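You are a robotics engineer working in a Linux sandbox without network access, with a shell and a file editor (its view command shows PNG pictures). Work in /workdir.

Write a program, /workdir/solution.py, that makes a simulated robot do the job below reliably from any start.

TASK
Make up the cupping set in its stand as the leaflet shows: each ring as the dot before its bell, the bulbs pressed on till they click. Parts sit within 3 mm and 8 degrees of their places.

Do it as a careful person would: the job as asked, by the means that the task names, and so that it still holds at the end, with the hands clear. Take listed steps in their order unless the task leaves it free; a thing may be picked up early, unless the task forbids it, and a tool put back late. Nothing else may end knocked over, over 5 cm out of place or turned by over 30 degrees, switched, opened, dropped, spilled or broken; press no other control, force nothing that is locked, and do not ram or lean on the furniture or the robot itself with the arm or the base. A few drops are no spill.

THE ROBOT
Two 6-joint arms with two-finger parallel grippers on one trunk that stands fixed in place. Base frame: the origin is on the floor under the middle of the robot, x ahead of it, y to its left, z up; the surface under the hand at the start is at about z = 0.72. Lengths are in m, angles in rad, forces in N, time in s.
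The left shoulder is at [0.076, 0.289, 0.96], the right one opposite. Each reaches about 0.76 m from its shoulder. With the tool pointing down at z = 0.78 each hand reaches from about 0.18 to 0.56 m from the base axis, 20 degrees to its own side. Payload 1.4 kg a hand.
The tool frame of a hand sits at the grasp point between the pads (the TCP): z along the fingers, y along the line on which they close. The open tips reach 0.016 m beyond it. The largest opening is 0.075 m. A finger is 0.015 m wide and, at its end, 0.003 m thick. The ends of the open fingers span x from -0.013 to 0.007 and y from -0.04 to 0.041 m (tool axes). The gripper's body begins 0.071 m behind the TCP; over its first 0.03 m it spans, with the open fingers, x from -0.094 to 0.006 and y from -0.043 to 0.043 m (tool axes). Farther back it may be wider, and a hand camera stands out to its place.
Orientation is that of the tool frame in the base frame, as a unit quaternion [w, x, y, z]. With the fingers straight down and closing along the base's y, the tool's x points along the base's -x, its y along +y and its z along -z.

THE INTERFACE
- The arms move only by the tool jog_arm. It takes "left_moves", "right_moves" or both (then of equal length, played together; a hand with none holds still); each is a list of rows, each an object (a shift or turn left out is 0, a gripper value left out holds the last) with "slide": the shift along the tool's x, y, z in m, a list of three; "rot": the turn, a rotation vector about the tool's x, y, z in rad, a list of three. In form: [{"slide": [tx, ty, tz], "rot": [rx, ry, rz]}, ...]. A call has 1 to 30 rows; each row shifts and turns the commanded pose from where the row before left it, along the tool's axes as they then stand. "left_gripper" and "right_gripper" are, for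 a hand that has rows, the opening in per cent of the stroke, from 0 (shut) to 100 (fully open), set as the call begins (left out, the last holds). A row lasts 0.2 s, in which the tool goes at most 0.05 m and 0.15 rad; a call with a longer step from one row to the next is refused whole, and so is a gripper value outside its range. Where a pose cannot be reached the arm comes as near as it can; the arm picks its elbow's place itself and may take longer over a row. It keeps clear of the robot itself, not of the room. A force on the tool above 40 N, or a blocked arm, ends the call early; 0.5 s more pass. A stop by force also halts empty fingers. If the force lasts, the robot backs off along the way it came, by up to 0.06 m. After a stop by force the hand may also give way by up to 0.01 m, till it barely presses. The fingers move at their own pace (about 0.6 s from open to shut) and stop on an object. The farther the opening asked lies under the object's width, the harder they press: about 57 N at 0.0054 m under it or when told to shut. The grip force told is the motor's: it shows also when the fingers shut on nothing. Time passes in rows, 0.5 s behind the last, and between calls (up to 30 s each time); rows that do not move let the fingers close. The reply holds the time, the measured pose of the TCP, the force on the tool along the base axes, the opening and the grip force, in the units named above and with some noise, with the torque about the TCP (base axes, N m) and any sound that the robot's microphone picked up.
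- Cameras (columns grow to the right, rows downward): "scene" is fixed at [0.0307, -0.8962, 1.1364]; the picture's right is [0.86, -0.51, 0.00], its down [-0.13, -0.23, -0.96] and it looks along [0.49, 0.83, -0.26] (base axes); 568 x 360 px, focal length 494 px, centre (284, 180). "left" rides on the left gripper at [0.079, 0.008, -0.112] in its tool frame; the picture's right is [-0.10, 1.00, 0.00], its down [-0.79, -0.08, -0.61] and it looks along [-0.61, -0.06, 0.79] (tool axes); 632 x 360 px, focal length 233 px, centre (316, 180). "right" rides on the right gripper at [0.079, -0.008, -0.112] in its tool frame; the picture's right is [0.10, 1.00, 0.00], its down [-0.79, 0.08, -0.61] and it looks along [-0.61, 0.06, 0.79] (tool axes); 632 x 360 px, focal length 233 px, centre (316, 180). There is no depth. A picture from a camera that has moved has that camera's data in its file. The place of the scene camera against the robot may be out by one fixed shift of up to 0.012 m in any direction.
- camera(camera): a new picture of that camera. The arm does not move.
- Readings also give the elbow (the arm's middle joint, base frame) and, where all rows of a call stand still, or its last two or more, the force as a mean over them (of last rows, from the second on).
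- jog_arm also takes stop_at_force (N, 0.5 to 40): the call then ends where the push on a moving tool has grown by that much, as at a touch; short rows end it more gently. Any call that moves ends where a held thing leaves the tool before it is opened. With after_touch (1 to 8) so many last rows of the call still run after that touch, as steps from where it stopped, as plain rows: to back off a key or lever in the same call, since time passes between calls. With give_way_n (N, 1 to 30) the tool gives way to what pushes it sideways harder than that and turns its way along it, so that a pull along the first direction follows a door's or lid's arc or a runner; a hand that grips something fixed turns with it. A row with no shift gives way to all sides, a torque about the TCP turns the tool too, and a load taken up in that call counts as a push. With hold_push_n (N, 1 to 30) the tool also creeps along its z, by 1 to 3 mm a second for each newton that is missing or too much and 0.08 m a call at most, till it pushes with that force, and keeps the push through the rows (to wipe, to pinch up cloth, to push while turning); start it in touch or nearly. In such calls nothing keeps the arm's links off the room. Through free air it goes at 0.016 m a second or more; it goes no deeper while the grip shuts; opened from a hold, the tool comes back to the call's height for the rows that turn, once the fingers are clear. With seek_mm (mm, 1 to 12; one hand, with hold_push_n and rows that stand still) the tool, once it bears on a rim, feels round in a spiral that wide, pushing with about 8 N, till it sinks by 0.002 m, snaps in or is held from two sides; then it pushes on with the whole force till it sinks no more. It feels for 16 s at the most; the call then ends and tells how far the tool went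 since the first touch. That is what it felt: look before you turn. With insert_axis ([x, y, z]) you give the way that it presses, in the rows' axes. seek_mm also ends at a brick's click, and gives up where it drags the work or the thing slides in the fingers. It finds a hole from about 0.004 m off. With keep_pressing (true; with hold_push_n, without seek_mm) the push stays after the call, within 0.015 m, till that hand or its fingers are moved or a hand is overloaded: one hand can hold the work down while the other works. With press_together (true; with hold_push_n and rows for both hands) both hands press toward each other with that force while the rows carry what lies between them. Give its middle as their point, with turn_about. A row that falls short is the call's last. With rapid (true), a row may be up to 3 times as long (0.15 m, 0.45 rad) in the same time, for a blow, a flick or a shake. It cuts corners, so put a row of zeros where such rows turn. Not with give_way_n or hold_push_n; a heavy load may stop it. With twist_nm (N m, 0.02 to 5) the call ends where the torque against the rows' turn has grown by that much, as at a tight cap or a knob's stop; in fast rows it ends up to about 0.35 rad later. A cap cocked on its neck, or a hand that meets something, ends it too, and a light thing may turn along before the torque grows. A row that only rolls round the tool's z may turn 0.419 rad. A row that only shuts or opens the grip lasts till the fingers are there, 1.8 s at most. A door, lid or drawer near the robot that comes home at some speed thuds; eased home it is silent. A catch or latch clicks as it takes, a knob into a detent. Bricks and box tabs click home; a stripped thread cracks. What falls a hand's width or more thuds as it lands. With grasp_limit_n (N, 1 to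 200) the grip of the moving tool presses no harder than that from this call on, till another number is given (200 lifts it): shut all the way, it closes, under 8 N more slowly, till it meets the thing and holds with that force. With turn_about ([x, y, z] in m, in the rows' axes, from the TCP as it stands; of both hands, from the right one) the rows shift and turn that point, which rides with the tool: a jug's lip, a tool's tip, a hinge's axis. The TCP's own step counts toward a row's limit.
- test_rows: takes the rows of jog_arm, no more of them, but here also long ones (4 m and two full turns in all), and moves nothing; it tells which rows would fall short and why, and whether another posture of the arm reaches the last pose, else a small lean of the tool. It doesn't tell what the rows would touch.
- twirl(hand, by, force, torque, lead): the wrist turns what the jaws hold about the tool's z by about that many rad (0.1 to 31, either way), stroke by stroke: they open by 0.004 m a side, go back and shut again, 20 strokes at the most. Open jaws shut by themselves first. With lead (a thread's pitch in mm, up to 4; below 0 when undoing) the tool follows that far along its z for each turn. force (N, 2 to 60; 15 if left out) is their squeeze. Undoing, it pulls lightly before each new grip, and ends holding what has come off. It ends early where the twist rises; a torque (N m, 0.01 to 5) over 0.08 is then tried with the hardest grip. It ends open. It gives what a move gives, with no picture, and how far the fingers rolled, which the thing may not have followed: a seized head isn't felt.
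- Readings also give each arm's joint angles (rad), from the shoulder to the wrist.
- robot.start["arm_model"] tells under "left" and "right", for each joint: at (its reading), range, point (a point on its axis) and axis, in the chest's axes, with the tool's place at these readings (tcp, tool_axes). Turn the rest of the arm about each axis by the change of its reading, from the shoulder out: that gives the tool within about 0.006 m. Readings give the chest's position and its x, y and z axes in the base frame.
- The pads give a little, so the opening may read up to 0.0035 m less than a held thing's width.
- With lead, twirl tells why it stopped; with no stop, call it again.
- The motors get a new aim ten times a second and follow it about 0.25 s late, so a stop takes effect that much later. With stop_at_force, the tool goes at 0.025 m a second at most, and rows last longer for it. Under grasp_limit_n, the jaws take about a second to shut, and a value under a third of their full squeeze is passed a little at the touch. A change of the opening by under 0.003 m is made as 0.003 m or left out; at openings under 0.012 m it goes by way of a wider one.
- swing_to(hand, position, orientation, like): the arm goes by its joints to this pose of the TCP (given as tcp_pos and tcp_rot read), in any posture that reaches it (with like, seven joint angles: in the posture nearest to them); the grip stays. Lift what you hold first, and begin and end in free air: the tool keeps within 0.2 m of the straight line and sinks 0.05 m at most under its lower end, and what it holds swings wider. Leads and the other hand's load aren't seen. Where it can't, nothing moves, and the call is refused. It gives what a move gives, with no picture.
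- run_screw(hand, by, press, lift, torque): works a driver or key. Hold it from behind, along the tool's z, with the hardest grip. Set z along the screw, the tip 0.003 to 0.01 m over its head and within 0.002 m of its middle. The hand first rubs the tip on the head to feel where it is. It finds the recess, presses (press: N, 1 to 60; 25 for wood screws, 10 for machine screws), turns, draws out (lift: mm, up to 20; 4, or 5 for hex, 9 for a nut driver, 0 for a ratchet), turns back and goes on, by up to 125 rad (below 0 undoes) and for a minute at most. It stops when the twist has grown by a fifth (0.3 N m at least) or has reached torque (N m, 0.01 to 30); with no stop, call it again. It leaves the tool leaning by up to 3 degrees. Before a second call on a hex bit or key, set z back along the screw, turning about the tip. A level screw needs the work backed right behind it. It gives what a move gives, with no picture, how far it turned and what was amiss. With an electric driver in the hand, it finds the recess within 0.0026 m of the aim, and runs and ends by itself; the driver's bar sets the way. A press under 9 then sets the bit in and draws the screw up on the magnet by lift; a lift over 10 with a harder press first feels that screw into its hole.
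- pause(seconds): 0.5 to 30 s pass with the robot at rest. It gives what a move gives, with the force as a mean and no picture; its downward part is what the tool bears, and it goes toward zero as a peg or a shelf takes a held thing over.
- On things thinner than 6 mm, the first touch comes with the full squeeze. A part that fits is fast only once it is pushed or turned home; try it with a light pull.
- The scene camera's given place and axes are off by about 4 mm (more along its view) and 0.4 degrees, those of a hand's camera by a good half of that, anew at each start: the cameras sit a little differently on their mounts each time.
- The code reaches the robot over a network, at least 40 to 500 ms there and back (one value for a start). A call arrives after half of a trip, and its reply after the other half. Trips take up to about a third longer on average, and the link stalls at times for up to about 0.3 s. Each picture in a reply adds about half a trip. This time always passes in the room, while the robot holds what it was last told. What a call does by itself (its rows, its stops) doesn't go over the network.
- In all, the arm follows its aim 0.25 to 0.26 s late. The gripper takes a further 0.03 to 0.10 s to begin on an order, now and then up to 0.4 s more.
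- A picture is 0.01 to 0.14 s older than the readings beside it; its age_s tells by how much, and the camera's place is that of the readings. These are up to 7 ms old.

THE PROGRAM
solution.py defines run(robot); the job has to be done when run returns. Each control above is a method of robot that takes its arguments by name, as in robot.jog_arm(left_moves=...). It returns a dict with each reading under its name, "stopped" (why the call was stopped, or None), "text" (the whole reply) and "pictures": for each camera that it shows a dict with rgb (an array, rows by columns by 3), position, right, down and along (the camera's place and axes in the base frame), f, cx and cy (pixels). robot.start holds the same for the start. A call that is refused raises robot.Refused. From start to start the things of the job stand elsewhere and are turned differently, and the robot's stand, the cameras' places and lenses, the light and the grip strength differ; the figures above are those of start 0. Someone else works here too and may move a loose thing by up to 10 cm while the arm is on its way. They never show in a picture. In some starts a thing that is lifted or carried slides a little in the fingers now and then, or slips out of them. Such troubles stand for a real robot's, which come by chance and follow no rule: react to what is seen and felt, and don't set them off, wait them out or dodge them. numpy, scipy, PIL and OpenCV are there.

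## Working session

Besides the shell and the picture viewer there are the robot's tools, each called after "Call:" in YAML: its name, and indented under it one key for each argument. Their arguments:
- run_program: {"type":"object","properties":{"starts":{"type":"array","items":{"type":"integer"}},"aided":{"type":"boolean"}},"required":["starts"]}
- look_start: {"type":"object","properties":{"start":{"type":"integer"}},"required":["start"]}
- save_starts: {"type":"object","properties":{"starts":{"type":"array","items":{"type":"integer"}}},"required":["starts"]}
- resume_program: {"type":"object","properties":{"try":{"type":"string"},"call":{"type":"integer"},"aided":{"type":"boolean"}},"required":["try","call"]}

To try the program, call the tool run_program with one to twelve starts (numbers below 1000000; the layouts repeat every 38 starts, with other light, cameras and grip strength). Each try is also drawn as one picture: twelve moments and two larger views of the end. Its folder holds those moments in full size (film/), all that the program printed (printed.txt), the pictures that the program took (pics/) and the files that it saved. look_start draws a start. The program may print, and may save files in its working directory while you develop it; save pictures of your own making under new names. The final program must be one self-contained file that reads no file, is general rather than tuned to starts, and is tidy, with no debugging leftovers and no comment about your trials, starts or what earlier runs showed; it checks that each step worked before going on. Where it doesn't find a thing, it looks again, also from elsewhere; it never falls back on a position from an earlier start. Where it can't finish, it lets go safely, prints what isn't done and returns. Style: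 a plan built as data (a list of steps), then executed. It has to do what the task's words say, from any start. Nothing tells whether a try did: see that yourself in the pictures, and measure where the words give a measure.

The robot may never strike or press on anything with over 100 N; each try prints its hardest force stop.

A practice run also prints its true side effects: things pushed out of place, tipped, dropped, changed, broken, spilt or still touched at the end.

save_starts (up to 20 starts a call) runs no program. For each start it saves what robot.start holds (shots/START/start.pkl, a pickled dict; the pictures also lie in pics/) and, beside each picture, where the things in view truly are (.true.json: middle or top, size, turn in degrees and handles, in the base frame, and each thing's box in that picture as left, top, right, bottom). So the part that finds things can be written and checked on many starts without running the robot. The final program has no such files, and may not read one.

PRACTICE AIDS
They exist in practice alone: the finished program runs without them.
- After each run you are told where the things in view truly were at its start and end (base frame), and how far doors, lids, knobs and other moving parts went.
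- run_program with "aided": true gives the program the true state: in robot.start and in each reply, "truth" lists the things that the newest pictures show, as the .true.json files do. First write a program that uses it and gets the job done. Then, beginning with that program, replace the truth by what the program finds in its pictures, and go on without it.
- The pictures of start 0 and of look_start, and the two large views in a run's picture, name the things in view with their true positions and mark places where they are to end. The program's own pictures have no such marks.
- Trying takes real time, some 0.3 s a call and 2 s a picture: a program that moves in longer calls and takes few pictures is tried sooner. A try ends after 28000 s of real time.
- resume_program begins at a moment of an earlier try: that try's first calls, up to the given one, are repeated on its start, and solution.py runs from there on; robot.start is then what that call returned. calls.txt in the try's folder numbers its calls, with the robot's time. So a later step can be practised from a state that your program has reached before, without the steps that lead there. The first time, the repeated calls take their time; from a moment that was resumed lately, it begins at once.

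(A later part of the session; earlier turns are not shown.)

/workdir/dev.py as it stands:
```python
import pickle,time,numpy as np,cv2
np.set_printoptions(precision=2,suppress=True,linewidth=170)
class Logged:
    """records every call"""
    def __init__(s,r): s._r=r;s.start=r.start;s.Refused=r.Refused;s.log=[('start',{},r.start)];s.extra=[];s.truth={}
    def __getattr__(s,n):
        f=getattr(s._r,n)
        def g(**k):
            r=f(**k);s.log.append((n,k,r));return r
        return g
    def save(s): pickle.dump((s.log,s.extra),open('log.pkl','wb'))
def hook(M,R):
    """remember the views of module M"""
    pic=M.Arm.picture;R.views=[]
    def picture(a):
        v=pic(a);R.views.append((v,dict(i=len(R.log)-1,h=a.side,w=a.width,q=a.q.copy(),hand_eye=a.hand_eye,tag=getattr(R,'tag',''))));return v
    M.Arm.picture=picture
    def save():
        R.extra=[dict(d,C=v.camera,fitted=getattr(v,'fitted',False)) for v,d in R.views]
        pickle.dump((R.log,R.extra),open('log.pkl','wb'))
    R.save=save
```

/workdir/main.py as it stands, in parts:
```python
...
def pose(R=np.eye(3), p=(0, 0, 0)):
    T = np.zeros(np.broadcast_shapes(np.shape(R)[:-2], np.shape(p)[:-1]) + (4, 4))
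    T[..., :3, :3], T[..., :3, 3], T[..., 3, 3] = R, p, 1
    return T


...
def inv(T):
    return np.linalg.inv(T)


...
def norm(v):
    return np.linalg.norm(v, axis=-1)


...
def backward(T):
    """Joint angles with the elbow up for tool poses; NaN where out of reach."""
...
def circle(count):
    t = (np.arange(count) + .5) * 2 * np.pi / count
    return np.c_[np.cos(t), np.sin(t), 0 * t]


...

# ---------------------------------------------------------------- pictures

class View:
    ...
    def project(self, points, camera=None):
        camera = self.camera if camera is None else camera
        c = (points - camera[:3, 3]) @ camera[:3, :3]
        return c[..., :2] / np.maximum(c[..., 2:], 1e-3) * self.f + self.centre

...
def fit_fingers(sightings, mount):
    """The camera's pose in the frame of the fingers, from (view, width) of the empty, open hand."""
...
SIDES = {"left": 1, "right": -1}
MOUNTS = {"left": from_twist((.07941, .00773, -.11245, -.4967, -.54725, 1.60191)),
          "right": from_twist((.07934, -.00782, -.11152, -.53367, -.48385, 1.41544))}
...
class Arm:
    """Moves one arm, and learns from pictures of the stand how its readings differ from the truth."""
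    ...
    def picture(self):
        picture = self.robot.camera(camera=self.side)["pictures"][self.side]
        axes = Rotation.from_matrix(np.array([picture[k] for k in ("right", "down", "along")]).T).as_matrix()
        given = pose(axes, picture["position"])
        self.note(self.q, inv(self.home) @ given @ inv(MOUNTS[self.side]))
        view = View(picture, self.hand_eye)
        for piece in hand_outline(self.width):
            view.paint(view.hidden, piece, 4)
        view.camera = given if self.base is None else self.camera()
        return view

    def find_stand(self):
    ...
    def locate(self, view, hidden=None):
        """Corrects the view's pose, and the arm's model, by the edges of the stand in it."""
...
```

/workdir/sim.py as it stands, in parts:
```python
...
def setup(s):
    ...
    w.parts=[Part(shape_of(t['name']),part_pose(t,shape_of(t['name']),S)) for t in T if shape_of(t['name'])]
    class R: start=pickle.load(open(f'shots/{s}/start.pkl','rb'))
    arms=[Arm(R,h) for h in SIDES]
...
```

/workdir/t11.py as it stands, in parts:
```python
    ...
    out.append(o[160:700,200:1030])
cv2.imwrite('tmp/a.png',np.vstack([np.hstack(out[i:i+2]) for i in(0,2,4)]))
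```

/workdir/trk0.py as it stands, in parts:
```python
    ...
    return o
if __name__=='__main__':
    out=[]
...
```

Call:
run_program:
  starts: [2,4,7,9,13,16,18,20,22,24,26,31]
  aided: true

```text
start 2: the program crashed; ended at 53 s after 19 calls; force stops 0; side effects: none; picture: runs/008_start2/film.png
truly, at the start (base frame, m): tiny cupping bell middle [0.513, 0.208, 0.759], turned -69.0 degrees; size ring middle [0.432, 0.237, 0.733], turned -40.0 degrees; small cupping bell middle [0.697, 0.1, 0.759], turned -71.0 degrees; size ring middle [0.366, -0.07, 0.725], turned 7.0 degrees; medium cupping bell middle [0.684, -0.028, 0.759], turned -80.0 degrees; size ring middle [0.367, -0.224, 0.725], turned 57.0 degrees; large cupping bell middle [0.528, -0.16, 0.759], turned -90.0 degrees; size ring middle [0.366, 0.011, 0.725], turned -70.0 degrees; glide oil bottle middle [0.605, -0.168, 0.771], turned 27.0 degrees; jade mushroom middle [0.608, 0.237, 0.753], turned 117.0 degrees; suction bulb middle [0.345, 0.186, 0.736], turned -147.0 degrees; suction bulb middle [0.431, 0.351, 0.736], turned 81.0 degrees; suction bulb middle [0.452, -0.105, 0.751], turned -90.0 degrees; suction bulb middle [0.391, -0.214, 0.736], turned 17.0 degrees; purple face towel middle [0.5, 0.476, 0.743], its own corners [[0.428, 0.554, 0.728], [0.422, 0.397, 0.739], [0.564, 0.405, 0.753], [0.516, 0.532, 0.763]], 29% lying open; white towel dish middle [0.5, 0.475, 0.74], turned -90.0 degrees
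truly, at the end (base frame, m): tiny cupping bell middle [0.513, 0.208, 0.759], turned -69.0 degrees; size ring middle [0.432, 0.237, 0.733], turned -40.0 degrees; small cupping bell middle [0.697, 0.1, 0.759], turned -71.0 degrees; size ring middle [0.366, -0.07, 0.725], turned 7.0 degrees; medium cupping bell middle [0.684, -0.028, 0.759], turned -80.0 degrees; size ring middle [0.367, -0.224, 0.725], turned 57.0 degrees; large cupping bell middle [0.528, -0.16, 0.759], turned -90.0 degrees; size ring middle [0.366, 0.011, 0.725], turned -70.0 degrees; glide oil bottle middle [0.605, -0.168, 0.771], turned 27.0 degrees; jade mushroom middle [0.608, 0.237, 0.753], turned 117.0 degrees; suction bulb middle [0.345, 0.186, 0.736], turned -147.0 degrees; suction bulb middle [0.431, 0.351, 0.736], turned 81.0 degrees; suction bulb middle [0.452, -0.105, 0.751], turned -90.0 degrees; suction bulb middle [0.391, -0.214, 0.736], turned 17.0 degrees; yellow toner plug middle [0.442, -0.284, 0.726], turned 90.0 degrees; purple face towel middle [0.5, 0.476, 0.743], its own corners [[0.428, 0.554, 0.728], [0.422, 0.397, 0.739], [0.564, 0.405, 0.753], [0.516, 0.532, 0.763]], 29% lying open
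left True
right False
Traceback (most recent call last):
  File "solution.py", line 7, in run
    try: go(R)
         ~~^^^
  File "solution.py", line 12, in go
    for a in J.arms: J.survey(a)
                     ~~~~~~~~^^^
  File "/workdir/main.py", line 841, in survey
    q = viewpoint(self.world, arm, np.array([x, y * s, BOARD_Z]), [self.views[-1].camera[:3, 3]], ABOVE_ALL + .02)
                                                                   ^^^^^^^^^^^^^^^^^^^^^
AttributeError: 'NoneType' object has no attribute 'camera'

During handling of the above exception, another exception occurred:

Traceback (most recent call last):
  File "solution.py", line 8, in run
    finally: R.save()
             ~~~~~~^^
  File "/workdir/dev.py", line 20, in save
    pickle.dump((R.log,R.extra),open('log.pkl','wb'))
    ~~~~~~~~~~~^^^^^^^^^^^^^^^^^^^^^^^^^^^^^^^^^^^^^^
AttributeError: Can't get local object 'Logged.__getattr__.<locals>.g'

start 4: the program crashed; ended at 87 s after 32 calls; force stops 0; side effects: none; picture: runs/008_start4/film.png
truly, at the start (base frame, m): tiny cupping bell middle [0.518, 0.208, 0.734], turned 14.0 degrees; size ring middle [0.366, 0.011, 0.725], turned -109.0 degrees; small cupping bell middle [0.709, 0.107, 0.759], turned 180.0 degrees; size ring middle [0.356, -0.273, 0.725], turned 11.0 degrees; medium cupping bell middle [0.657, -0.284, 0.759], turned 98.0 degrees; size ring middle [0.403, -0.336, 0.73], turned 71.0 degrees; large cupping bell middle [0.528, -0.31, 0.759], turned -90.0 degrees; size ring middle [0.354, -0.169, 0.725], turned 160.0 degrees; glide oil bottle middle [0.697, -0.19, 0.771], turned 135.0 degrees; jade mushroom middle [0.684, -0.062, 0.753], turned 117.0 degrees; suction bulb middle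 [0.334, 0.159, 0.736], turned 178.0 degrees; suction bulb middle [0.36, 0.072, 0.736], turned 180.0 degrees; suction bulb middle [0.47, -0.168, 0.744], turned 63.0 degrees; suction bulb middle [0.452, -0.325, 0.751], turned -90.0 degrees; purple face towel middle [0.5, 0.326, 0.743], its own corners [[0.428, 0.404, 0.728], [0.422, 0.247, 0.739], [0.564, 0.255, 0.753], [0.516, 0.382, 0.763]], 29% lying open; white towel dish middle [0.5, 0.325, 0.74], turned -90.0 degrees
truly, at the end (base frame, m): tiny cupping bell middle [0.518, 0.208, 0.734], turned 14.0 degrees; size ring middle [0.366, 0.011, 0.725], turned -109.0 degrees; small cupping bell middle [0.709, 0.107, 0.759], turned 180.0 degrees; size ring middle [0.356, -0.273, 0.725], turned 11.0 degrees; medium cupping bell middle [0.657, -0.284, 0.759], turned 98.0 degrees; size ring middle [0.403, -0.336, 0.73], turned 71.0 degrees; large cupping bell middle [0.528, -0.31, 0.759], turned -90.0 degrees; size ring middle [0.354, -0.169, 0.725], turned 160.0 degrees; glide oil bottle middle [0.697, -0.19, 0.771], turned 135.0 degrees; jade mushroom middle [0.684, -0.062, 0.753], turned 117.0 degrees; suction bulb middle [0.334, 0.159, 0.736], turned 178.0 degrees; suction bulb middle [0.36, 0.072, 0.736], turned 180.0 degrees; suction bulb middle [0.47, -0.168, 0.744], turned 63.0 degrees; suction bulb middle [0.452, -0.325, 0.751], turned -90.0 degrees; yellow toner plug middle [0.442, -0.434, 0.726], turned 90.0 degrees; purple toner plug middle [0.442, -0.477, 0.726], turned 90.0 degrees
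left True
right True
[1, 1, 1, 1, 1, 1, 1, 1, 1, 1, 1, 1, 1, 1] 87.0 1.860370709 0
Traceback (most recent call last):
  File "solution.py", line 8, in run
    finally: R.save()
             ~~~~~~^^
  File "/workdir/dev.py", line 20, in save
    pickle.dump((R.log,R.extra),open('log.pkl','wb'))
    ~~~~~~~~~~~^^^^^^^^^^^^^^^^^^^^^^^^^^^^^^^^^^^^^^
AttributeError: Can't get local object 'Logged.__getattr__.<locals>.g'

start 7: the program crashed; ended at 97 s after 33 calls; force stops 0; side effects: none; picture: runs/008_start7/film.png
truly, at the start (base frame, m): tiny cupping bell middle [0.548, 0.263, 0.734], turned 41.0 degrees; size ring middle [0.354, 0.084, 0.73], turned -153.0 degrees; small cupping bell middle [0.626, 0.101, 0.759], turned 60.0 degrees; size ring middle [0.296, -0.161, 0.725], turned -174.0 degrees; medium cupping bell middle [0.646, -0.189, 0.759], turned -100.0 degrees; size ring middle [0.327, -0.352, 0.725], turned 67.0 degrees; large cupping bell middle [0.485, -0.299, 0.759], turned -96.0 degrees; size ring middle [0.322, -0.297, 0.725], turned 37.0 degrees; glide oil bottle middle [0.64, -0.095, 0.771], turned 73.0 degrees; jade mushroom middle [0.632, 0.029, 0.753], turned 95.0 degrees; suction bulb middle [0.297, 0.035, 0.736], turned 103.0 degrees; suction bulb middle [0.297, 0.127, 0.736], turned 93.0 degrees; suction bulb middle [0.402, -0.205, 0.751], turned -90.0 degrees; suction bulb middle [0.402, -0.275, 0.751], turned -90.0 degrees; cupping stand middle [0.51, -0.06, 0.74], turned -90.0 degrees; parts board middle [0.515, -0.06, 0.73], turned -90.0 degrees
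truly, at the end (base frame, m): tiny cupping bell middle [0.548, 0.263, 0.734], turned 41.0 degrees; size ring middle [0.354, 0.084, 0.73], turned -153.0 degrees; small cupping bell middle [0.626, 0.101, 0.759], turned 60.0 degrees; size ring middle [0.296, -0.161, 0.725], turned -174.0 degrees; medium cupping bell middle [0.646, -0.189, 0.759], turned -100.0 degrees; size ring middle [0.327, -0.352, 0.725], turned 67.0 degrees; large cupping bell middle [0.485, -0.299, 0.759], turned -96.0 degrees; size ring middle [0.322, -0.297, 0.725], turned 37.0 degrees; glide oil bottle middle [0.64, -0.095, 0.771], turned 73.0 degrees; jade mushroom middle [0.632, 0.029, 0.753], turned 95.0 degrees; suction bulb middle [0.297, 0.035, 0.736], turned 103.0 degrees; suction bulb middle [0.297, 0.127, 0.736], turned 93.0 degrees; suction bulb middle [0.402, -0.205, 0.751], turned -90.0 degrees; suction bulb middle [0.402, -0.275, 0.751], turned -90.0 degrees; purple toner plug middle [0.392, -0.427, 0.726], turned 90.0 degrees; yellow toner plug middle [0.392, -0.384, 0.726], turned 90.0 degrees
left True
right True
[1, 1, 1, 1, 1, 1, 1, 1, 1, 1, 1, 1, 1, 1] 96.7 1.881112948 0
Traceback (most recent call last):
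  File "solution.py", line 8, in run
    finally: R.save()
             ~~~~~~^^
  File "/workdir/dev.py", line 20, in save
    pickle.dump((R.log,R.extra),open('log.pkl','wb'))
    ~~~~~~~~~~~^^^^^^^^^^^^^^^^^^^^^^^^^^^^^^^^^^^^^^
AttributeError: Can't get local object 'Logged.__getattr__.<locals>.g'

start 9: the program crashed; ended at 86 s after 33 calls; force stops 0; side effects: none; picture: runs/008_start9/film.png
truly, at the start (base frame, m): tiny cupping bell middle [0.494, 0.076, 0.759], turned 163.0 degrees; size ring middle [0.361, 0.026, 0.733], turned -67.0 degrees; small cupping bell middle [0.547, 0.09, 0.759], turned -90.0 degrees; size ring middle [0.323, -0.196, 0.725], turned 176.0 degrees; medium cupping bell middle [0.636, -0.045, 0.759], turned 28.0 degrees; size ring middle [0.302, -0.077, 0.725], turned 110.0 degrees; large cupping bell middle [0.51, -0.343, 0.759], turned 24.0 degrees; size ring middle [0.281, -0.144, 0.725], turned -54.0 degrees; glide oil bottle middle [0.627, -0.17, 0.771], turned 39.0 degrees; jade mushroom middle [0.631, 0.039, 0.753], turned -25.0 degrees; suction bulb middle [0.422, -0.043, 0.744], turned -18.0 degrees; suction bulb middle [0.392, 0.196, 0.736], turned 38.0 degrees; suction bulb middle [0.402, -0.255, 0.751], turned -90.0 degrees; suction bulb middle [0.402, -0.325, 0.751], turned -90.0 degrees; yellow toner plug middle [0.392, -0.434, 0.726], turned 90.0 degrees; purple toner plug middle [0.392, -0.477, 0.726], turned 90.0 degrees
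truly, at the end (base frame, m): tiny cupping bell middle [0.494, 0.076, 0.759], turned 163.0 degrees; size ring middle [0.361, 0.026, 0.733], turned -67.0 degrees; small cupping bell middle [0.547, 0.09, 0.759], turned -90.0 degrees; size ring middle [0.323, -0.196, 0.725], turned 176.0 degrees; medium cupping bell middle [0.636, -0.045, 0.759], turned 28.0 degrees; size ring middle [0.302, -0.077, 0.725], turned 110.0 degrees; large cupping bell middle [0.51, -0.343, 0.759], turned 24.0 degrees; size ring middle [0.281, -0.144, 0.725], turned -54.0 degrees; glide oil bottle middle [0.627, -0.17, 0.771], turned 39.0 degrees; jade mushroom middle [0.631, 0.039, 0.753], turned -25.0 degrees; suction bulb middle [0.422, -0.043, 0.744], turned -18.0 degrees; suction bulb middle [0.392, 0.196, 0.736], turned 38.0 degrees; suction bulb middle [0.402, -0.255, 0.751], turned -90.0 degrees; suction bulb middle [0.402, -0.325, 0.751], turned -90.0 degrees; yellow toner plug middle [0.392, -0.434, 0.726], turned 90.0 degrees; purple toner plug middle [0.392, -0.477, 0.726], turned 90.0 degrees
left True
right True
[1, 1, 1, 1, 1, 1, 1, 1, 1, 1, 1, 1, 1, 1] 85.7 1.832031975 0
Traceback (most recent call last):
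  File "solution.py", line 8, in run
    finally: R.save()
             ~~~~~~^^
  File "/workdir/dev.py", line 20, in save
    pickle.dump((R.log,R.extra),open('log.pkl','wb'))
    ~~~~~~~~~~~^^^^^^^^^^^^^^^^^^^^^^^^^^^^^^^^^^^^^^
AttributeError: Can't get local object 'Logged.__getattr__.<locals>.g'

start 13: the program crashed; ended at 85 s after 33 calls; force stops 0; side effects: none; picture: runs/008_start13/film.png
truly, at the start (base frame, m): tiny cupping bell middle [0.533, 0.254, 0.734], turned -179.0 degrees; size ring middle [0.365, 0.088, 0.725], turned -35.0 degrees; small cupping bell middle [0.675, 0.107, 0.759], turned -107.0 degrees; size ring middle [0.326, -0.086, 0.725], turned -135.0 degrees; medium cupping bell middle [0.691, -0.234, 0.759], turned 118.0 degrees; size ring middle [0.358, -0.181, 0.725], turned -48.0 degrees; large cupping bell middle [0.528, -0.26, 0.759], turned -90.0 degrees; size ring middle [0.363, -0.034, 0.725], turned -73.0 degrees; glide oil bottle middle [0.708, -0.078, 0.771], turned -87.0 degrees; jade mushroom middle [0.703, -0.018, 0.753], turned -78.0 degrees; suction bulb middle [0.349, 0.035, 0.736], turned 176.0 degrees; suction bulb middle [0.344, 0.229, 0.736], turned 118.0 degrees; suction bulb middle [0.452, -0.205, 0.751], turned -90.0 degrees; suction bulb middle [0.496, -0.341, 0.736], turned -70.0 degrees; purple face towel middle [0.5, 0.376, 0.743], its own corners [[0.428, 0.454, 0.728], [0.422, 0.297, 0.739], [0.564, 0.305, 0.753], [0.516, 0.432, 0.763]], 29% lying open; white towel dish middle [0.5, 0.375, 0.74], turned -90.0 degrees
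truly, at the end (base frame, m): tiny cupping bell middle [0.533, 0.254, 0.734], turned -179.0 degrees; size ring middle [0.365, 0.088, 0.725], turned -35.0 degrees; small cupping bell middle [0.675, 0.107, 0.759], turned -107.0 degrees; size ring middle [0.326, -0.086, 0.725], turned -135.0 degrees; medium cupping bell middle [0.691, -0.234, 0.759], turned 118.0 degrees; size ring middle [0.358, -0.181, 0.725], turned -48.0 degrees; large cupping bell middle [0.528, -0.26, 0.759], turned -90.0 degrees; size ring middle [0.363, -0.034, 0.725], turned -73.0 degrees; glide oil bottle middle [0.708, -0.078, 0.771], turned -87.0 degrees; jade mushroom middle [0.703, -0.018, 0.753], turned -78.0 degrees; suction bulb middle [0.349, 0.035, 0.736], turned 176.0 degrees; suction bulb middle [0.344, 0.229, 0.736], turned 118.0 degrees; suction bulb middle [0.452, -0.205, 0.751], turned -90.0 degrees; suction bulb middle [0.496, -0.341, 0.736], turned -70.0 degrees; purple toner plug middle [0.442, -0.427, 0.726], turned 90.0 degrees; yellow toner plug middle [0.442, -0.384, 0.726], turned 90.0 degrees
left True
right True
[1, 1, 1, 1, 0, 0, 1, 1, 1, 1, 1, 1, 1, 1] 84.9 1.870543127 0
Traceback (most recent call last):
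  File "solution.py", line 8, in run
    finally: R.save()
             ~~~~~~^^
  File "/workdir/dev.py", line 20, in save
    pickle.dump((R.log,R.extra),open('log.pkl','wb'))
    ~~~~~~~~~~~^^^^^^^^^^^^^^^^^^^^^^^^^^^^^^^^^^^^^^
AttributeError: Can't get local object 'Logged.__getattr__.<locals>.g'

start 16: the program crashed; ended at 80 s after 32 calls; force stops 0; side effects: none; picture: runs/008_start16/film.png
truly, at the start (base frame, m): tiny cupping bell middle [0.487, 0.214, 0.733], turned -9.0 degrees; size ring middle [0.377, 0.179, 0.725], turned -2.0 degrees; small cupping bell middle [0.703, -0.025, 0.759], turned 108.0 degrees; size ring middle [0.329, -0.183, 0.725], turned 169.0 degrees; medium cupping bell middle [0.699, -0.257, 0.759], turned -1.0 degrees; size ring middle [0.413, -0.328, 0.733], turned -9.0 degrees; large cupping bell middle [0.528, -0.31, 0.759], turned -90.0 degrees; size ring middle [0.368, -0.101, 0.725], turned -41.0 degrees; glide oil bottle middle [0.705, -0.319, 0.771], turned 128.0 degrees; jade mushroom middle [0.645, 0.092, 0.753], turned 42.0 degrees; suction bulb middle [0.504, 0.089, 0.744], turned -179.0 degrees; suction bulb middle [0.442, 0.002, 0.744], turned 164.0 degrees; suction bulb middle [0.452, -0.255, 0.751], turned -90.0 degrees; suction bulb middle [0.485, -0.389, 0.739], turned -101.0 degrees; purple face towel middle [0.5, 0.326, 0.743], its own corners [[0.428, 0.404, 0.728], [0.422, 0.247, 0.739], [0.564, 0.255, 0.753], [0.516, 0.382, 0.763]], 29% lying open; white towel dish middle [0.5, 0.325, 0.74], turned -90.0 degrees
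truly, at the end (base frame, m): tiny cupping bell middle [0.487, 0.214, 0.733], turned -9.0 degrees; small cupping bell middle [0.703, -0.025, 0.759], turned 108.0 degrees; size ring middle [0.329, -0.183, 0.725], turned 169.0 degrees; medium cupping bell middle [0.699, -0.257, 0.759], turned -1.0 degrees; size ring middle [0.413, -0.328, 0.733], turned -9.0 degrees; large cupping bell middle [0.528, -0.31, 0.759], turned -90.0 degrees; size ring middle [0.368, -0.101, 0.725], turned -41.0 degrees; glide oil bottle middle [0.705, -0.319, 0.771], turned 128.0 degrees; jade mushroom middle [0.645, 0.092, 0.753], turned 42.0 degrees; suction bulb middle [0.504, 0.089, 0.744], turned -179.0 degrees; suction bulb middle [0.442, 0.002, 0.744], turned 164.0 degrees; suction bulb middle [0.452, -0.255, 0.751], turned -90.0 degrees; suction bulb middle [0.485, -0.389, 0.739], turned -101.0 degrees; yellow toner plug middle [0.442, -0.434, 0.726], turned 89.0 degrees; purple toner plug middle [0.442, -0.477, 0.726], turned 90.0 degrees; red toner plug middle [0.442, -0.519, 0.726], turned 90.0 degrees
left True
right True
[1, 1, 1, 1, 1, 1, 1, 1, 1, 1, 1, 1, 1, 1] 80.0 1.852219846 0
Traceback (most recent call last):
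  File "solution.py", line 8, in run
    finally: R.save()
             ~~~~~~^^
  File "/workdir/dev.py", line 20, in save
    pickle.dump((R.log,R.extra),open('log.pkl','wb'))
    ~~~~~~~~~~~^^^^^^^^^^^^^^^^^^^^^^^^^^^^^^^^^^^^^^
AttributeError: Can't get local object 'Logged.__getattr__.<locals>.g'

start 18: the program crashed; ended at 96 s after 33 calls; force stops 0; side effects: none; picture: runs/008_start18/film.png
truly, at the start (base frame, m): tiny cupping bell middle [0.461, -0.033, 0.76], turned 83.0 degrees; size ring middle [0.416, 0.019, 0.733], turned 139.0 degrees; small cupping bell middle [0.677, 0.1, 0.759], turned -42.0 degrees; size ring middle [0.352, -0.169, 0.725], turned -89.0 degrees; medium cupping bell middle [0.605, -0.26, 0.759], turned -90.0 degrees; size ring middle [0.378, -0.101, 0.725], turned -172.0 degrees; large cupping bell middle [0.528, -0.26, 0.759], turned -90.0 degrees; size ring middle [0.321, -0.233, 0.725], turned 16.0 degrees; glide oil bottle middle [0.663, -0.267, 0.771], turned 83.0 degrees; jade mushroom middle [0.669, -0.061, 0.753], turned 60.0 degrees; suction bulb middle [0.353, -0.024, 0.736], turned -67.0 degrees; suction bulb middle [0.35, 0.132, 0.736], turned -42.0 degrees; suction bulb middle [0.452, -0.205, 0.751], turned -90.0 degrees; suction bulb middle [0.452, -0.275, 0.751], turned -90.0 degrees; cupping stand middle [0.56, -0.06, 0.74], turned -90.0 degrees; yellow toner plug middle [0.442, -0.384, 0.726], turned 90.0 degrees
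truly, at the end (base frame, m): tiny cupping bell middle [0.461, -0.033, 0.76], turned 83.0 degrees; size ring middle [0.416, 0.019, 0.733], turned 139.0 degrees; small cupping bell middle [0.677, 0.1, 0.759], turned -42.0 degrees; size ring middle [0.352, -0.169, 0.725], turned -89.0 degrees; medium cupping bell middle [0.605, -0.26, 0.759], turned -90.0 degrees; size ring middle [0.378, -0.101, 0.725], turned -172.0 degrees; large cupping bell middle [0.528, -0.26, 0.759], turned -90.0 degrees; size ring middle [0.321, -0.233, 0.725], turned 16.0 degrees; glide oil bottle middle [0.663, -0.267, 0.771], turned 83.0 degrees; jade mushroom middle [0.669, -0.061, 0.753], turned 60.0 degrees; suction bulb middle [0.353, -0.024, 0.736], turned -67.0 degrees; suction bulb middle [0.35, 0.132, 0.736], turned -42.0 degrees; suction bulb middle [0.452, -0.205, 0.751], turned -90.0 degrees; suction bulb middle [0.452, -0.275, 0.751], turned -90.0 degrees; purple toner plug middle [0.442, -0.427, 0.726], turned 90.0 degrees; yellow toner plug middle [0.442, -0.384, 0.726], turned 90.0 degrees
left True
right True
[1, 1, 1, 1, 1, 1, 1, 1, 1, 1, 1, 1, 1, 1] 96.1 1.852139889 0
Traceback (most recent call last):
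  File "solution.py", line 8, in run
    finally: R.save()
             ~~~~~~^^
  File "/workdir/dev.py", line 20, in save
    pickle.dump((R.log,R.extra),open('log.pkl','wb'))
    ~~~~~~~~~~~^^^^^^^^^^^^^^^^^^^^^^^^^^^^^^^^^^^^^^
AttributeError: Can't get local object 'Logged.__getattr__.<locals>.g'

start 20: the program crashed; ended at 83 s after 32 calls; force stops 0; side effects: none; picture: runs/008_start20/film.png
truly, at the start (base frame, m): tiny cupping bell middle [0.53, 0.211, 0.759], turned 109.0 degrees; size ring middle [0.347, 0.263, 0.725], turned 158.0 degrees; small cupping bell middle [0.597, 0.24, 0.759], turned -90.0 degrees; size ring middle [0.356, -0.077, 0.725], turned 129.0 degrees; medium cupping bell middle [0.688, 0.076, 0.759], turned 148.0 degrees; size ring middle [0.404, -0.122, 0.73], turned -70.0 degrees; large cupping bell middle [0.535, -0.193, 0.759], turned 178.0 degrees; size ring middle [0.383, -0.248, 0.725], turned -77.0 degrees; glide oil bottle middle [0.699, -0.11, 0.771], turned 171.0 degrees; jade mushroom middle [0.69, 0.174, 0.753], turned -57.0 degrees; suction bulb middle [0.475, 0.182, 0.747], turned -10.0 degrees; suction bulb middle [0.424, 0.116, 0.744], turned -52.0 degrees; suction bulb middle [0.452, -0.105, 0.751], turned -90.0 degrees; suction bulb middle [0.454, -0.262, 0.736], turned -173.0 degrees; purple face towel middle [0.5, 0.476, 0.743], its own corners [[0.428, 0.554, 0.728], [0.422, 0.397, 0.739], [0.564, 0.405, 0.753], [0.516, 0.532, 0.763]], 29% lying open; white towel dish middle [0.5, 0.475, 0.74], turned -90.0 degrees
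truly, at the end (base frame, m): tiny cupping bell middle [0.53, 0.211, 0.759], turned 109.0 degrees; size ring middle [0.347, 0.263, 0.725], turned 158.0 degrees; small cupping bell middle [0.597, 0.24, 0.759], turned -90.0 degrees; size ring middle [0.356, -0.077, 0.725], turned 129.0 degrees; medium cupping bell middle [0.688, 0.076, 0.759], turned 148.0 degrees; size ring middle [0.404, -0.122, 0.73], turned -70.0 degrees; large cupping bell middle [0.535, -0.193, 0.759], turned 178.0 degrees; size ring middle [0.383, -0.248, 0.725], turned -77.0 degrees; glide oil bottle middle [0.699, -0.11, 0.771], turned 171.0 degrees; jade mushroom middle [0.69, 0.174, 0.753], turned -57.0 degrees; suction bulb middle [0.475, 0.182, 0.747], turned -10.0 degrees; suction bulb middle [0.424, 0.116, 0.744], turned -52.0 degrees; suction bulb middle [0.452, -0.105, 0.751], turned -90.0 degrees; suction bulb middle [0.454, -0.262, 0.736], turned -173.0 degrees; orange toner plug middle [0.442, -0.412, 0.726], turned 90.0 degrees; blue toner plug middle [0.442, -0.454, 0.726], turned 90.0 degrees
left True
right True
[1, 1, 1, 1, 0, 1, 1, 1, 1, 1, 1, 1, 1, 1] 83.4 1.826016765 0
Traceback (most recent call last):
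  File "solution.py", line 8, in run
    finally: R.save()
             ~~~~~~^^
  File "/workdir/dev.py", line 20, in save
    pickle.dump((R.log,R.extra),open('log.pkl','wb'))
    ~~~~~~~~~~~^^^^^^^^^^^^^^^^^^^^^^^^^^^^^^^^^^^^^^
AttributeError: Can't get local object 'Logged.__getattr__.<locals>.g'

start 22: the program crashed; ended at 85 s after 33 calls; force stops 0; side effects: none; picture: runs/008_start22/film.png
truly, at the start (base frame, m): tiny cupping bell middle [0.329, 0.143, 0.751], turned -90.0 degrees; size ring middle [0.433, 0.268, 0.733], turned -166.0 degrees; small cupping bell middle [0.547, 0.29, 0.759], turned -90.0 degrees; size ring middle [0.286, 0.033, 0.725], turned 41.0 degrees; medium cupping bell middle [0.634, 0.22, 0.759], turned -51.0 degrees; size ring middle [0.295, -0.086, 0.725], turned 179.0 degrees; large cupping bell middle [0.481, -0.15, 0.759], turned 125.0 degrees; size ring middle [0.383, 0.024, 0.733], turned 105.0 degrees; glide oil bottle middle [0.617, -0.069, 0.771], turned 142.0 degrees; jade mushroom middle [0.641, 0.138, 0.753], turned -130.0 degrees; suction bulb middle [0.296, 0.277, 0.736], turned 138.0 degrees; suction bulb middle [0.373, 0.324, 0.744], turned 57.0 degrees; suction bulb middle [0.402, -0.055, 0.751], turned -90.0 degrees; suction bulb middle [0.402, -0.125, 0.751], turned -90.0 degrees; cupping stand middle [0.51, 0.09, 0.74], turned -90.0 degrees; parts board middle [0.515, 0.09, 0.73], turned -90.0 degrees
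truly, at the end (base frame, m): tiny cupping bell middle [0.329, 0.143, 0.751], turned -90.0 degrees; size ring middle [0.433, 0.268, 0.733], turned -166.0 degrees; small cupping bell middle [0.547, 0.29, 0.759], turned -90.0 degrees; size ring middle [0.286, 0.033, 0.725], turned 41.0 degrees; medium cupping bell middle [0.634, 0.22, 0.759], turned -51.0 degrees; size ring middle [0.295, -0.086, 0.725], turned 179.0 degrees; large cupping bell middle [0.481, -0.15, 0.759], turned 125.0 degrees; size ring middle [0.383, 0.024, 0.733], turned 105.0 degrees; glide oil bottle middle [0.617, -0.069, 0.771], turned 142.0 degrees; jade mushroom middle [0.641, 0.138, 0.753], turned -130.0 degrees; suction bulb middle [0.296, 0.277, 0.736], turned 138.0 degrees; suction bulb middle [0.373, 0.324, 0.744], turned 57.0 degrees; suction bulb middle [0.402, -0.055, 0.751], turned -90.0 degrees; suction bulb middle [0.402, -0.125, 0.751], turned -90.0 degrees; blue toner plug middle [0.392, -0.404, 0.726], turned 90.0 degrees; green toner plug middle [0.392, -0.447, 0.726], turned 90.0 degrees
left True
right True
[1, 1, 1, 1, 1, 1, 1, 1, 1, 1, 1, 1, 1, 1] 85.0 1.861907423 0
Traceback (most recent call last):
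  File "solution.py", line 8, in run
    finally: R.save()
             ~~~~~~^^
  File "/workdir/dev.py", line 20, in save
    pickle.dump((R.log,R.extra),open('log.pkl','wb'))
    ~~~~~~~~~~~^^^^^^^^^^^^^^^^^^^^^^^^^^^^^^^^^^^^^^
AttributeError: Can't get local object 'Logged.__getattr__.<locals>.g'

start 24: the program crashed; ended at 82 s after 32 calls; force stops 0; side effects: none; picture: runs/008_start24/film.png
truly, at the start (base frame, m): tiny cupping bell middle [0.515, 0.405, 0.734], turned -16.0 degrees; size ring middle [0.43, 0.199, 0.733], turned -132.0 degrees; small cupping bell middle [0.693, 0.142, 0.759], turned 59.0 degrees; size ring middle [0.412, 0.058, 0.733], turned 87.0 degrees; medium cupping bell middle [0.605, -0.11, 0.759], turned -90.0 degrees; size ring middle [0.329, 0.109, 0.725], turned -8.0 degrees; large cupping bell middle [0.528, -0.11, 0.759], turned -90.0 degrees; size ring middle [0.362, 0.036, 0.725], turned -179.0 degrees; glide oil bottle middle [0.703, -0.128, 0.771], turned 16.0 degrees; jade mushroom middle [0.7, 0.044, 0.753], turned 76.0 degrees; suction bulb middle [0.363, 0.19, 0.736], turned 18.0 degrees; suction bulb middle [0.361, 0.351, 0.736], turned 112.0 degrees; suction bulb middle [0.452, -0.055, 0.751], turned -90.0 degrees; suction bulb middle [0.455, -0.204, 0.736], turned -114.0 degrees; green toner plug middle [0.442, -0.447, 0.726], turned 90.0 degrees; blue toner plug middle [0.442, -0.404, 0.726], turned 90.0 degrees
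truly, at the end (base frame, m): tiny cupping bell middle [0.515, 0.405, 0.734], turned -16.0 degrees; size ring middle [0.43, 0.199, 0.733], turned -132.0 degrees; small cupping bell middle [0.693, 0.142, 0.759], turned 59.0 degrees; size ring middle [0.412, 0.058, 0.733], turned 87.0 degrees; medium cupping bell middle [0.605, -0.11, 0.759], turned -90.0 degrees; size ring middle [0.329, 0.109, 0.725], turned -8.0 degrees; large cupping bell middle [0.528, -0.11, 0.759], turned -90.0 degrees; size ring middle [0.362, 0.036, 0.725], turned -179.0 degrees; glide oil bottle middle [0.703, -0.128, 0.771], turned 16.0 degrees; jade mushroom middle [0.7, 0.044, 0.753], turned 76.0 degrees; suction bulb middle [0.363, 0.19, 0.736], turned 18.0 degrees; suction bulb middle [0.361, 0.351, 0.736], turned 112.0 degrees; suction bulb middle [0.452, -0.055, 0.751], turned -90.0 degrees; suction bulb middle [0.455, -0.204, 0.736], turned -114.0 degrees; blue toner plug middle [0.442, -0.404, 0.726], turned 90.0 degrees; green toner plug middle [0.442, -0.447, 0.726], turned 90.0 degrees
left True
right True
[1, 1, 1, 1, 1, 1, 1, 1, 1, 1, 1, 1, 0, 1] 81.7 1.823826154 0
Traceback (most recent call last):
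  File "solution.py", line 8, in run
    finally: R.save()
             ~~~~~~^^
  File "/workdir/dev.py", line 20, in save
    pickle.dump((R.log,R.extra),open('log.pkl','wb'))
    ~~~~~~~~~~~^^^^^^^^^^^^^^^^^^^^^^^^^^^^^^^^^^^^^^
AttributeError: Can't get local object 'Logged.__getattr__.<locals>.g'

start 26: the program crashed; ended at 86 s after 32 calls; force stops 0; side effects: none; picture: runs/008_start26/film.png
truly, at the start (base frame, m): tiny cupping bell middle [0.545, 0.136, 0.759], turned -154.0 degrees; size ring middle [0.493, 0.197, 0.725], turned -132.0 degrees; small cupping bell middle [0.672, 0.059, 0.759], turned 144.0 degrees; size ring middle [0.313, -0.203, 0.725], turned -11.0 degrees; medium cupping bell middle [0.652, -0.329, 0.759], turned 170.0 degrees; size ring middle [0.418, -0.14, 0.733], turned -86.0 degrees; large cupping bell middle [0.531, -0.346, 0.759], turned 90.0 degrees; size ring middle [0.379, -0.199, 0.725], turned -150.0 degrees; glide oil bottle middle [0.682, -0.171, 0.771], turned -133.0 degrees; jade mushroom middle [0.685, -0.097, 0.753], turned -121.0 degrees; suction bulb middle [0.406, -0.039, 0.742], turned 167.0 degrees; suction bulb middle [0.376, 0.143, 0.736], turned 39.0 degrees; suction bulb middle [0.452, -0.255, 0.751], turned -90.0 degrees; suction bulb middle [0.474, -0.299, 0.744], turned 57.0 degrees; purple face towel middle [0.5, 0.326, 0.743], its own corners [[0.428, 0.404, 0.728], [0.422, 0.247, 0.739], [0.564, 0.255, 0.753], [0.516, 0.382, 0.763]], 29% lying open; white towel dish middle [0.5, 0.325, 0.74], turned -90.0 degrees
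truly, at the end (base frame, m): tiny cupping bell middle [0.545, 0.136, 0.759], turned -154.0 degrees; size ring middle [0.493, 0.197, 0.725], turned -132.0 degrees; small cupping bell middle [0.672, 0.059, 0.759], turned 144.0 degrees; size ring middle [0.313, -0.203, 0.725], turned -11.0 degrees; medium cupping bell middle [0.652, -0.329, 0.759], turned 170.0 degrees; size ring middle [0.418, -0.14, 0.733], turned -86.0 degrees; large cupping bell middle [0.531, -0.346, 0.759], turned 90.0 degrees; size ring middle [0.379, -0.199, 0.725], turned -150.0 degrees; glide oil bottle middle [0.682, -0.171, 0.771], turned -133.0 degrees; jade mushroom middle [0.685, -0.097, 0.753], turned -121.0 degrees; suction bulb middle [0.406, -0.039, 0.742], turned 167.0 degrees; suction bulb middle [0.376, 0.143, 0.736], turned 39.0 degrees; suction bulb middle [0.452, -0.255, 0.751], turned -90.0 degrees; suction bulb middle [0.474, -0.299, 0.744], turned 57.0 degrees; yellow toner plug middle [0.442, -0.434, 0.726], turned 90.0 degrees; purple toner plug middle [0.442, -0.477, 0.726], turned 90.0 degrees
left True
right True
[1, 1, 1, 1, 1, 1, 1, 1, 1, 1, 1, 1, 1, 1] 85.9 1.933667193 0
Traceback (most recent call last):
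  File "solution.py", line 8, in run
    finally: R.save()
             ~~~~~~^^
  File "/workdir/dev.py", line 20, in save
    pickle.dump((R.log,R.extra),open('log.pkl','wb'))
    ~~~~~~~~~~~^^^^^^^^^^^^^^^^^^^^^^^^^^^^^^^^^^^^^^
AttributeError: Can't get local object 'Logged.__getattr__.<locals>.g'

start 31: the program crashed; ended at 97 s after 32 calls; force stops 0; side effects: none; picture: runs/008_start31/film.png
truly, at the start (base frame, m): tiny cupping bell middle [0.542, 0.23, 0.759], turned -116.0 degrees; size ring middle [0.355, 0.341, 0.725], turned 84.0 degrees; small cupping bell middle [0.602, 0.214, 0.759], turned -164.0 degrees; size ring middle [0.337, -0.09, 0.725], turned 63.0 degrees; medium cupping bell middle [0.675, 0.003, 0.759], turned 0.0 degrees; size ring middle [0.347, -0.228, 0.725], turned 84.0 degrees; large cupping bell middle [0.568, -0.221, 0.757], turned -79.0 degrees; size ring middle [0.445, 0.067, 0.733], turned -90.0 degrees; glide oil bottle middle [0.641, -0.159, 0.771], turned 148.0 degrees; jade mushroom middle [0.669, 0.152, 0.753], turned -140.0 degrees; suction bulb middle [0.341, 0.259, 0.736], turned 177.0 degrees; suction bulb middle [0.331, 0.131, 0.736], turned 172.0 degrees; suction bulb middle [0.508, -0.253, 0.736], turned -52.0 degrees; suction bulb middle [0.486, -0.154, 0.744], turned -75.0 degrees; yellow toner plug middle [0.442, -0.284, 0.726], turned 90.0 degrees; purple toner plug middle [0.442, -0.327, 0.726], turned 90.0 degrees
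truly, at the end (base frame, m): tiny cupping bell middle [0.542, 0.23, 0.759], turned -116.0 degrees; small cupping bell middle [0.602, 0.214, 0.759], turned -164.0 degrees; size ring middle [0.337, -0.09, 0.725], turned 63.0 degrees; medium cupping bell middle [0.675, 0.003, 0.759], turned 0.0 degrees; size ring middle [0.347, -0.228, 0.725], turned 84.0 degrees; large cupping bell middle [0.568, -0.221, 0.757], turned -79.0 degrees; size ring middle [0.445, 0.067, 0.733], turned -90.0 degrees; glide oil bottle middle [0.641, -0.159, 0.771], turned 148.0 degrees; jade mushroom middle [0.669, 0.152, 0.753], turned -140.0 degrees; suction bulb middle [0.341, 0.259, 0.736], turned 177.0 degrees; suction bulb middle [0.331, 0.131, 0.736], turned 172.0 degrees; suction bulb middle [0.508, -0.253, 0.736], turned -52.0 degrees; suction bulb middle [0.486, -0.154, 0.744], turned -75.0 degrees; orange toner plug middle [0.442, -0.412, 0.726], turned 90.0 degrees; blue toner plug middle [0.442, -0.454, 0.726], turned 90.0 degrees; red toner plug middle [0.442, -0.369, 0.726], turned 90.0 degrees
left True
right True
[1, 1, 1, 1, 1, 1, 1, 1, 1, 1, 1, 1, 1, 1] 96.9 1.812462115 0
Traceback (most recent call last):
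  File "solution.py", line 8, in run
    finally: R.save()
             ~~~~~~^^
  File "/workdir/dev.py", line 20, in save
    pickle.dump((R.log,R.extra),open('log.pkl','wb'))
    ~~~~~~~~~~~^^^^^^^^^^^^^^^^^^^^^^^^^^^^^^^^^^^^^^
AttributeError: Can't get local object 'Logged.__getattr__.<locals>.g'
```

```bash
cd /workdir; sed -i 's/s.extra=\[\];s.truth={}/s.extra=[];s.tag=""/' dev.py
cat runs/008_start2/pics/*_right.json | tail -30 | tr -d ' \n' | head -c 900; echo; ls runs/008_start13/pics | tr '\n' ' '
cat > replay.py <<'E'
from sim import *
import glob,sys
def load(f):
    d=json.load(open(f[:-3]+'json'));p={k:np.array(v) if isinstance(v,list) else v for k,v in d.items()};p['rgb']=cv2.imread(f)[:,:,::-1].copy();return p
class Fake:
    def camera(s,camera): return {'pictures':{camera:s.next}}
def replay(s,verbose=True):
    R=Fake();R.start=pickle.load(open(f'shots/{s}/start.pkl','rb'));views=[];arms=[]
    for h in SIDES:
        a=Arm(R,h);arms.append(a);fing=[];res=[]
        for k,f in enumerate(sorted(glob.glob(f'runs/008_start{s}/pics/*_{h}.png'))[1:]):
            R.next=p=load(f);given=pose(np.array([p[k] for k in('right','down','along')]).T,p['position'])
            q=backward(inv(a.home)@given@inv(MOUNTS[h]));a.play=np.sign(q-a.q);a.q=q;a.width=.075 if 1<=k<=3 else 0
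            if k==0:
                v=a.find_stand()
                if v is None: print(s,h,'not found');break
            else:
                v=a.picture();g=v.camera;a.locate(v);res.append('%.1f%s'%(norm(v.camera[:3,3]-g[:3,3])*1000,'' if v.fitted else '!'))
            v.file=f;views.append(v)
            if a.width>.07: fing.append((v,a.width))
        if fing: a.hand_eye=fit_fingers(fing,MOUNTS[h])
        if verbose: print(s,h,res,(a.home[:3,3]-a.base[:3,3]) if a.base is not None else None)
    return views,arms
if __name__=='__main__':
    for s in map(int,sys.argv[1:]): replay(s)
E
python3 replay.py 2 13 20 24 4
```

```text
{"position":[0.189,-0.4578,1.1087],"right":[-0.0983,0.9951,-0.0138],"down":[0.7874,0.0863,0.6104],"along":[0.6087,0.0491,-0.7919],"f":233.3,"cx":316.0,"cy":180.0,"age_s":0.024}{"position":[0.2663,-0.1327,1.0415],"right":[-0.2882,0.9569,-0.0354],"down":[0.4629,0.1716,0.8697],"along":[0.8383,0.2342,-0.4923],"f":233.3,"cx":316.0,"cy":180.0,"age_s":0.049}
000_left.json 000_left.png 000_right.json 000_right.png 000_scene.json 000_scene.png 005_left.json 005_left.png 008_left.json 008_left.png 010_left.json 010_left.png 013_left.json 013_left.png 016_left.json 016_left.png 020_left.json 020_left.png 023_left.json 023_left.png 027_right.json 027_right.png 030_right.json 030_right.png 032_right.json 032_right.png 035_right.json 035_right.png 038_right.json 038_right.png 041_right.json 041_right.png 043_right.json 043_right.png 2 left ['4.9', '1.0', '2.1', '1.8', '0.6', '1.1'] [0.575 0.052 0.   ]
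2 right not found
2 right [] None
13 left ['10.1', '3.6', '2.0', '0.0!', '0.0!', '2.2'] [ 0.56  -0.058  0.   ]
13 right ['3.4', '0.8', '0.3', '3.4', '0.3', '0.9'] [ 0.555 -0.053  0.   ]
20 left ['6.3', '0.6', '1.8', '0.0!', '0.8', '0.7'] [0.544 0.017 0.   ]
20 right ['4.6', '2.5', '1.8', '0.8', '0.5', '1.2'] [0.574 0.027 0.   ]
24 left ['9.8', '1.4', '0.7', '4.5', '1.5', '0.6'] [0.546 0.072 0.   ]
24 right ['18.6', '2.1', '0.8', '1.8', '0.0!', '1.6'] [0.573 0.062 0.   ]
4 left ['8.9', '1.9', '1.0', '0.5', '1.1', '0.8'] [ 0.546 -0.135  0.   ]
4 right ['5.8', '0.9', '0.9', '1.5', '0.4', '0.5'] [ 0.562 -0.107  0.   ]
```

```bash
cd /workdir; cat > t13.py <<'E'
from replay import *
def draw(v,k=1.3):
    o=cv2.resize(cv2.imread(v.file),None,fx=k,fy=k,interpolation=cv2.INTER_CUBIC)
    for p in v.project(EDGE_POINTS)*k: cv2.circle(o,(int(p[0]),int(p[1])),1,(0,0,255),-1)
    return o
out=[]
for s in (13,20,24):
    V,_=replay(s,False);out+=[draw(v) for v in V if not v.fitted]
f=sorted(glob.glob('runs/008_start2/pics/*_right.png'))[1];out.append(cv2.resize(cv2.imread(f),None,fx=1.3,fy=1.3));out.append(out[0]*0)
cv2.imwrite('tmp/a.png',np.vstack([np.hstack(out[i:i+2]) for i in(0,2,4)]))
E
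rm -f tmp/a.png; python3 t13.py
```

```text
(no output)
```

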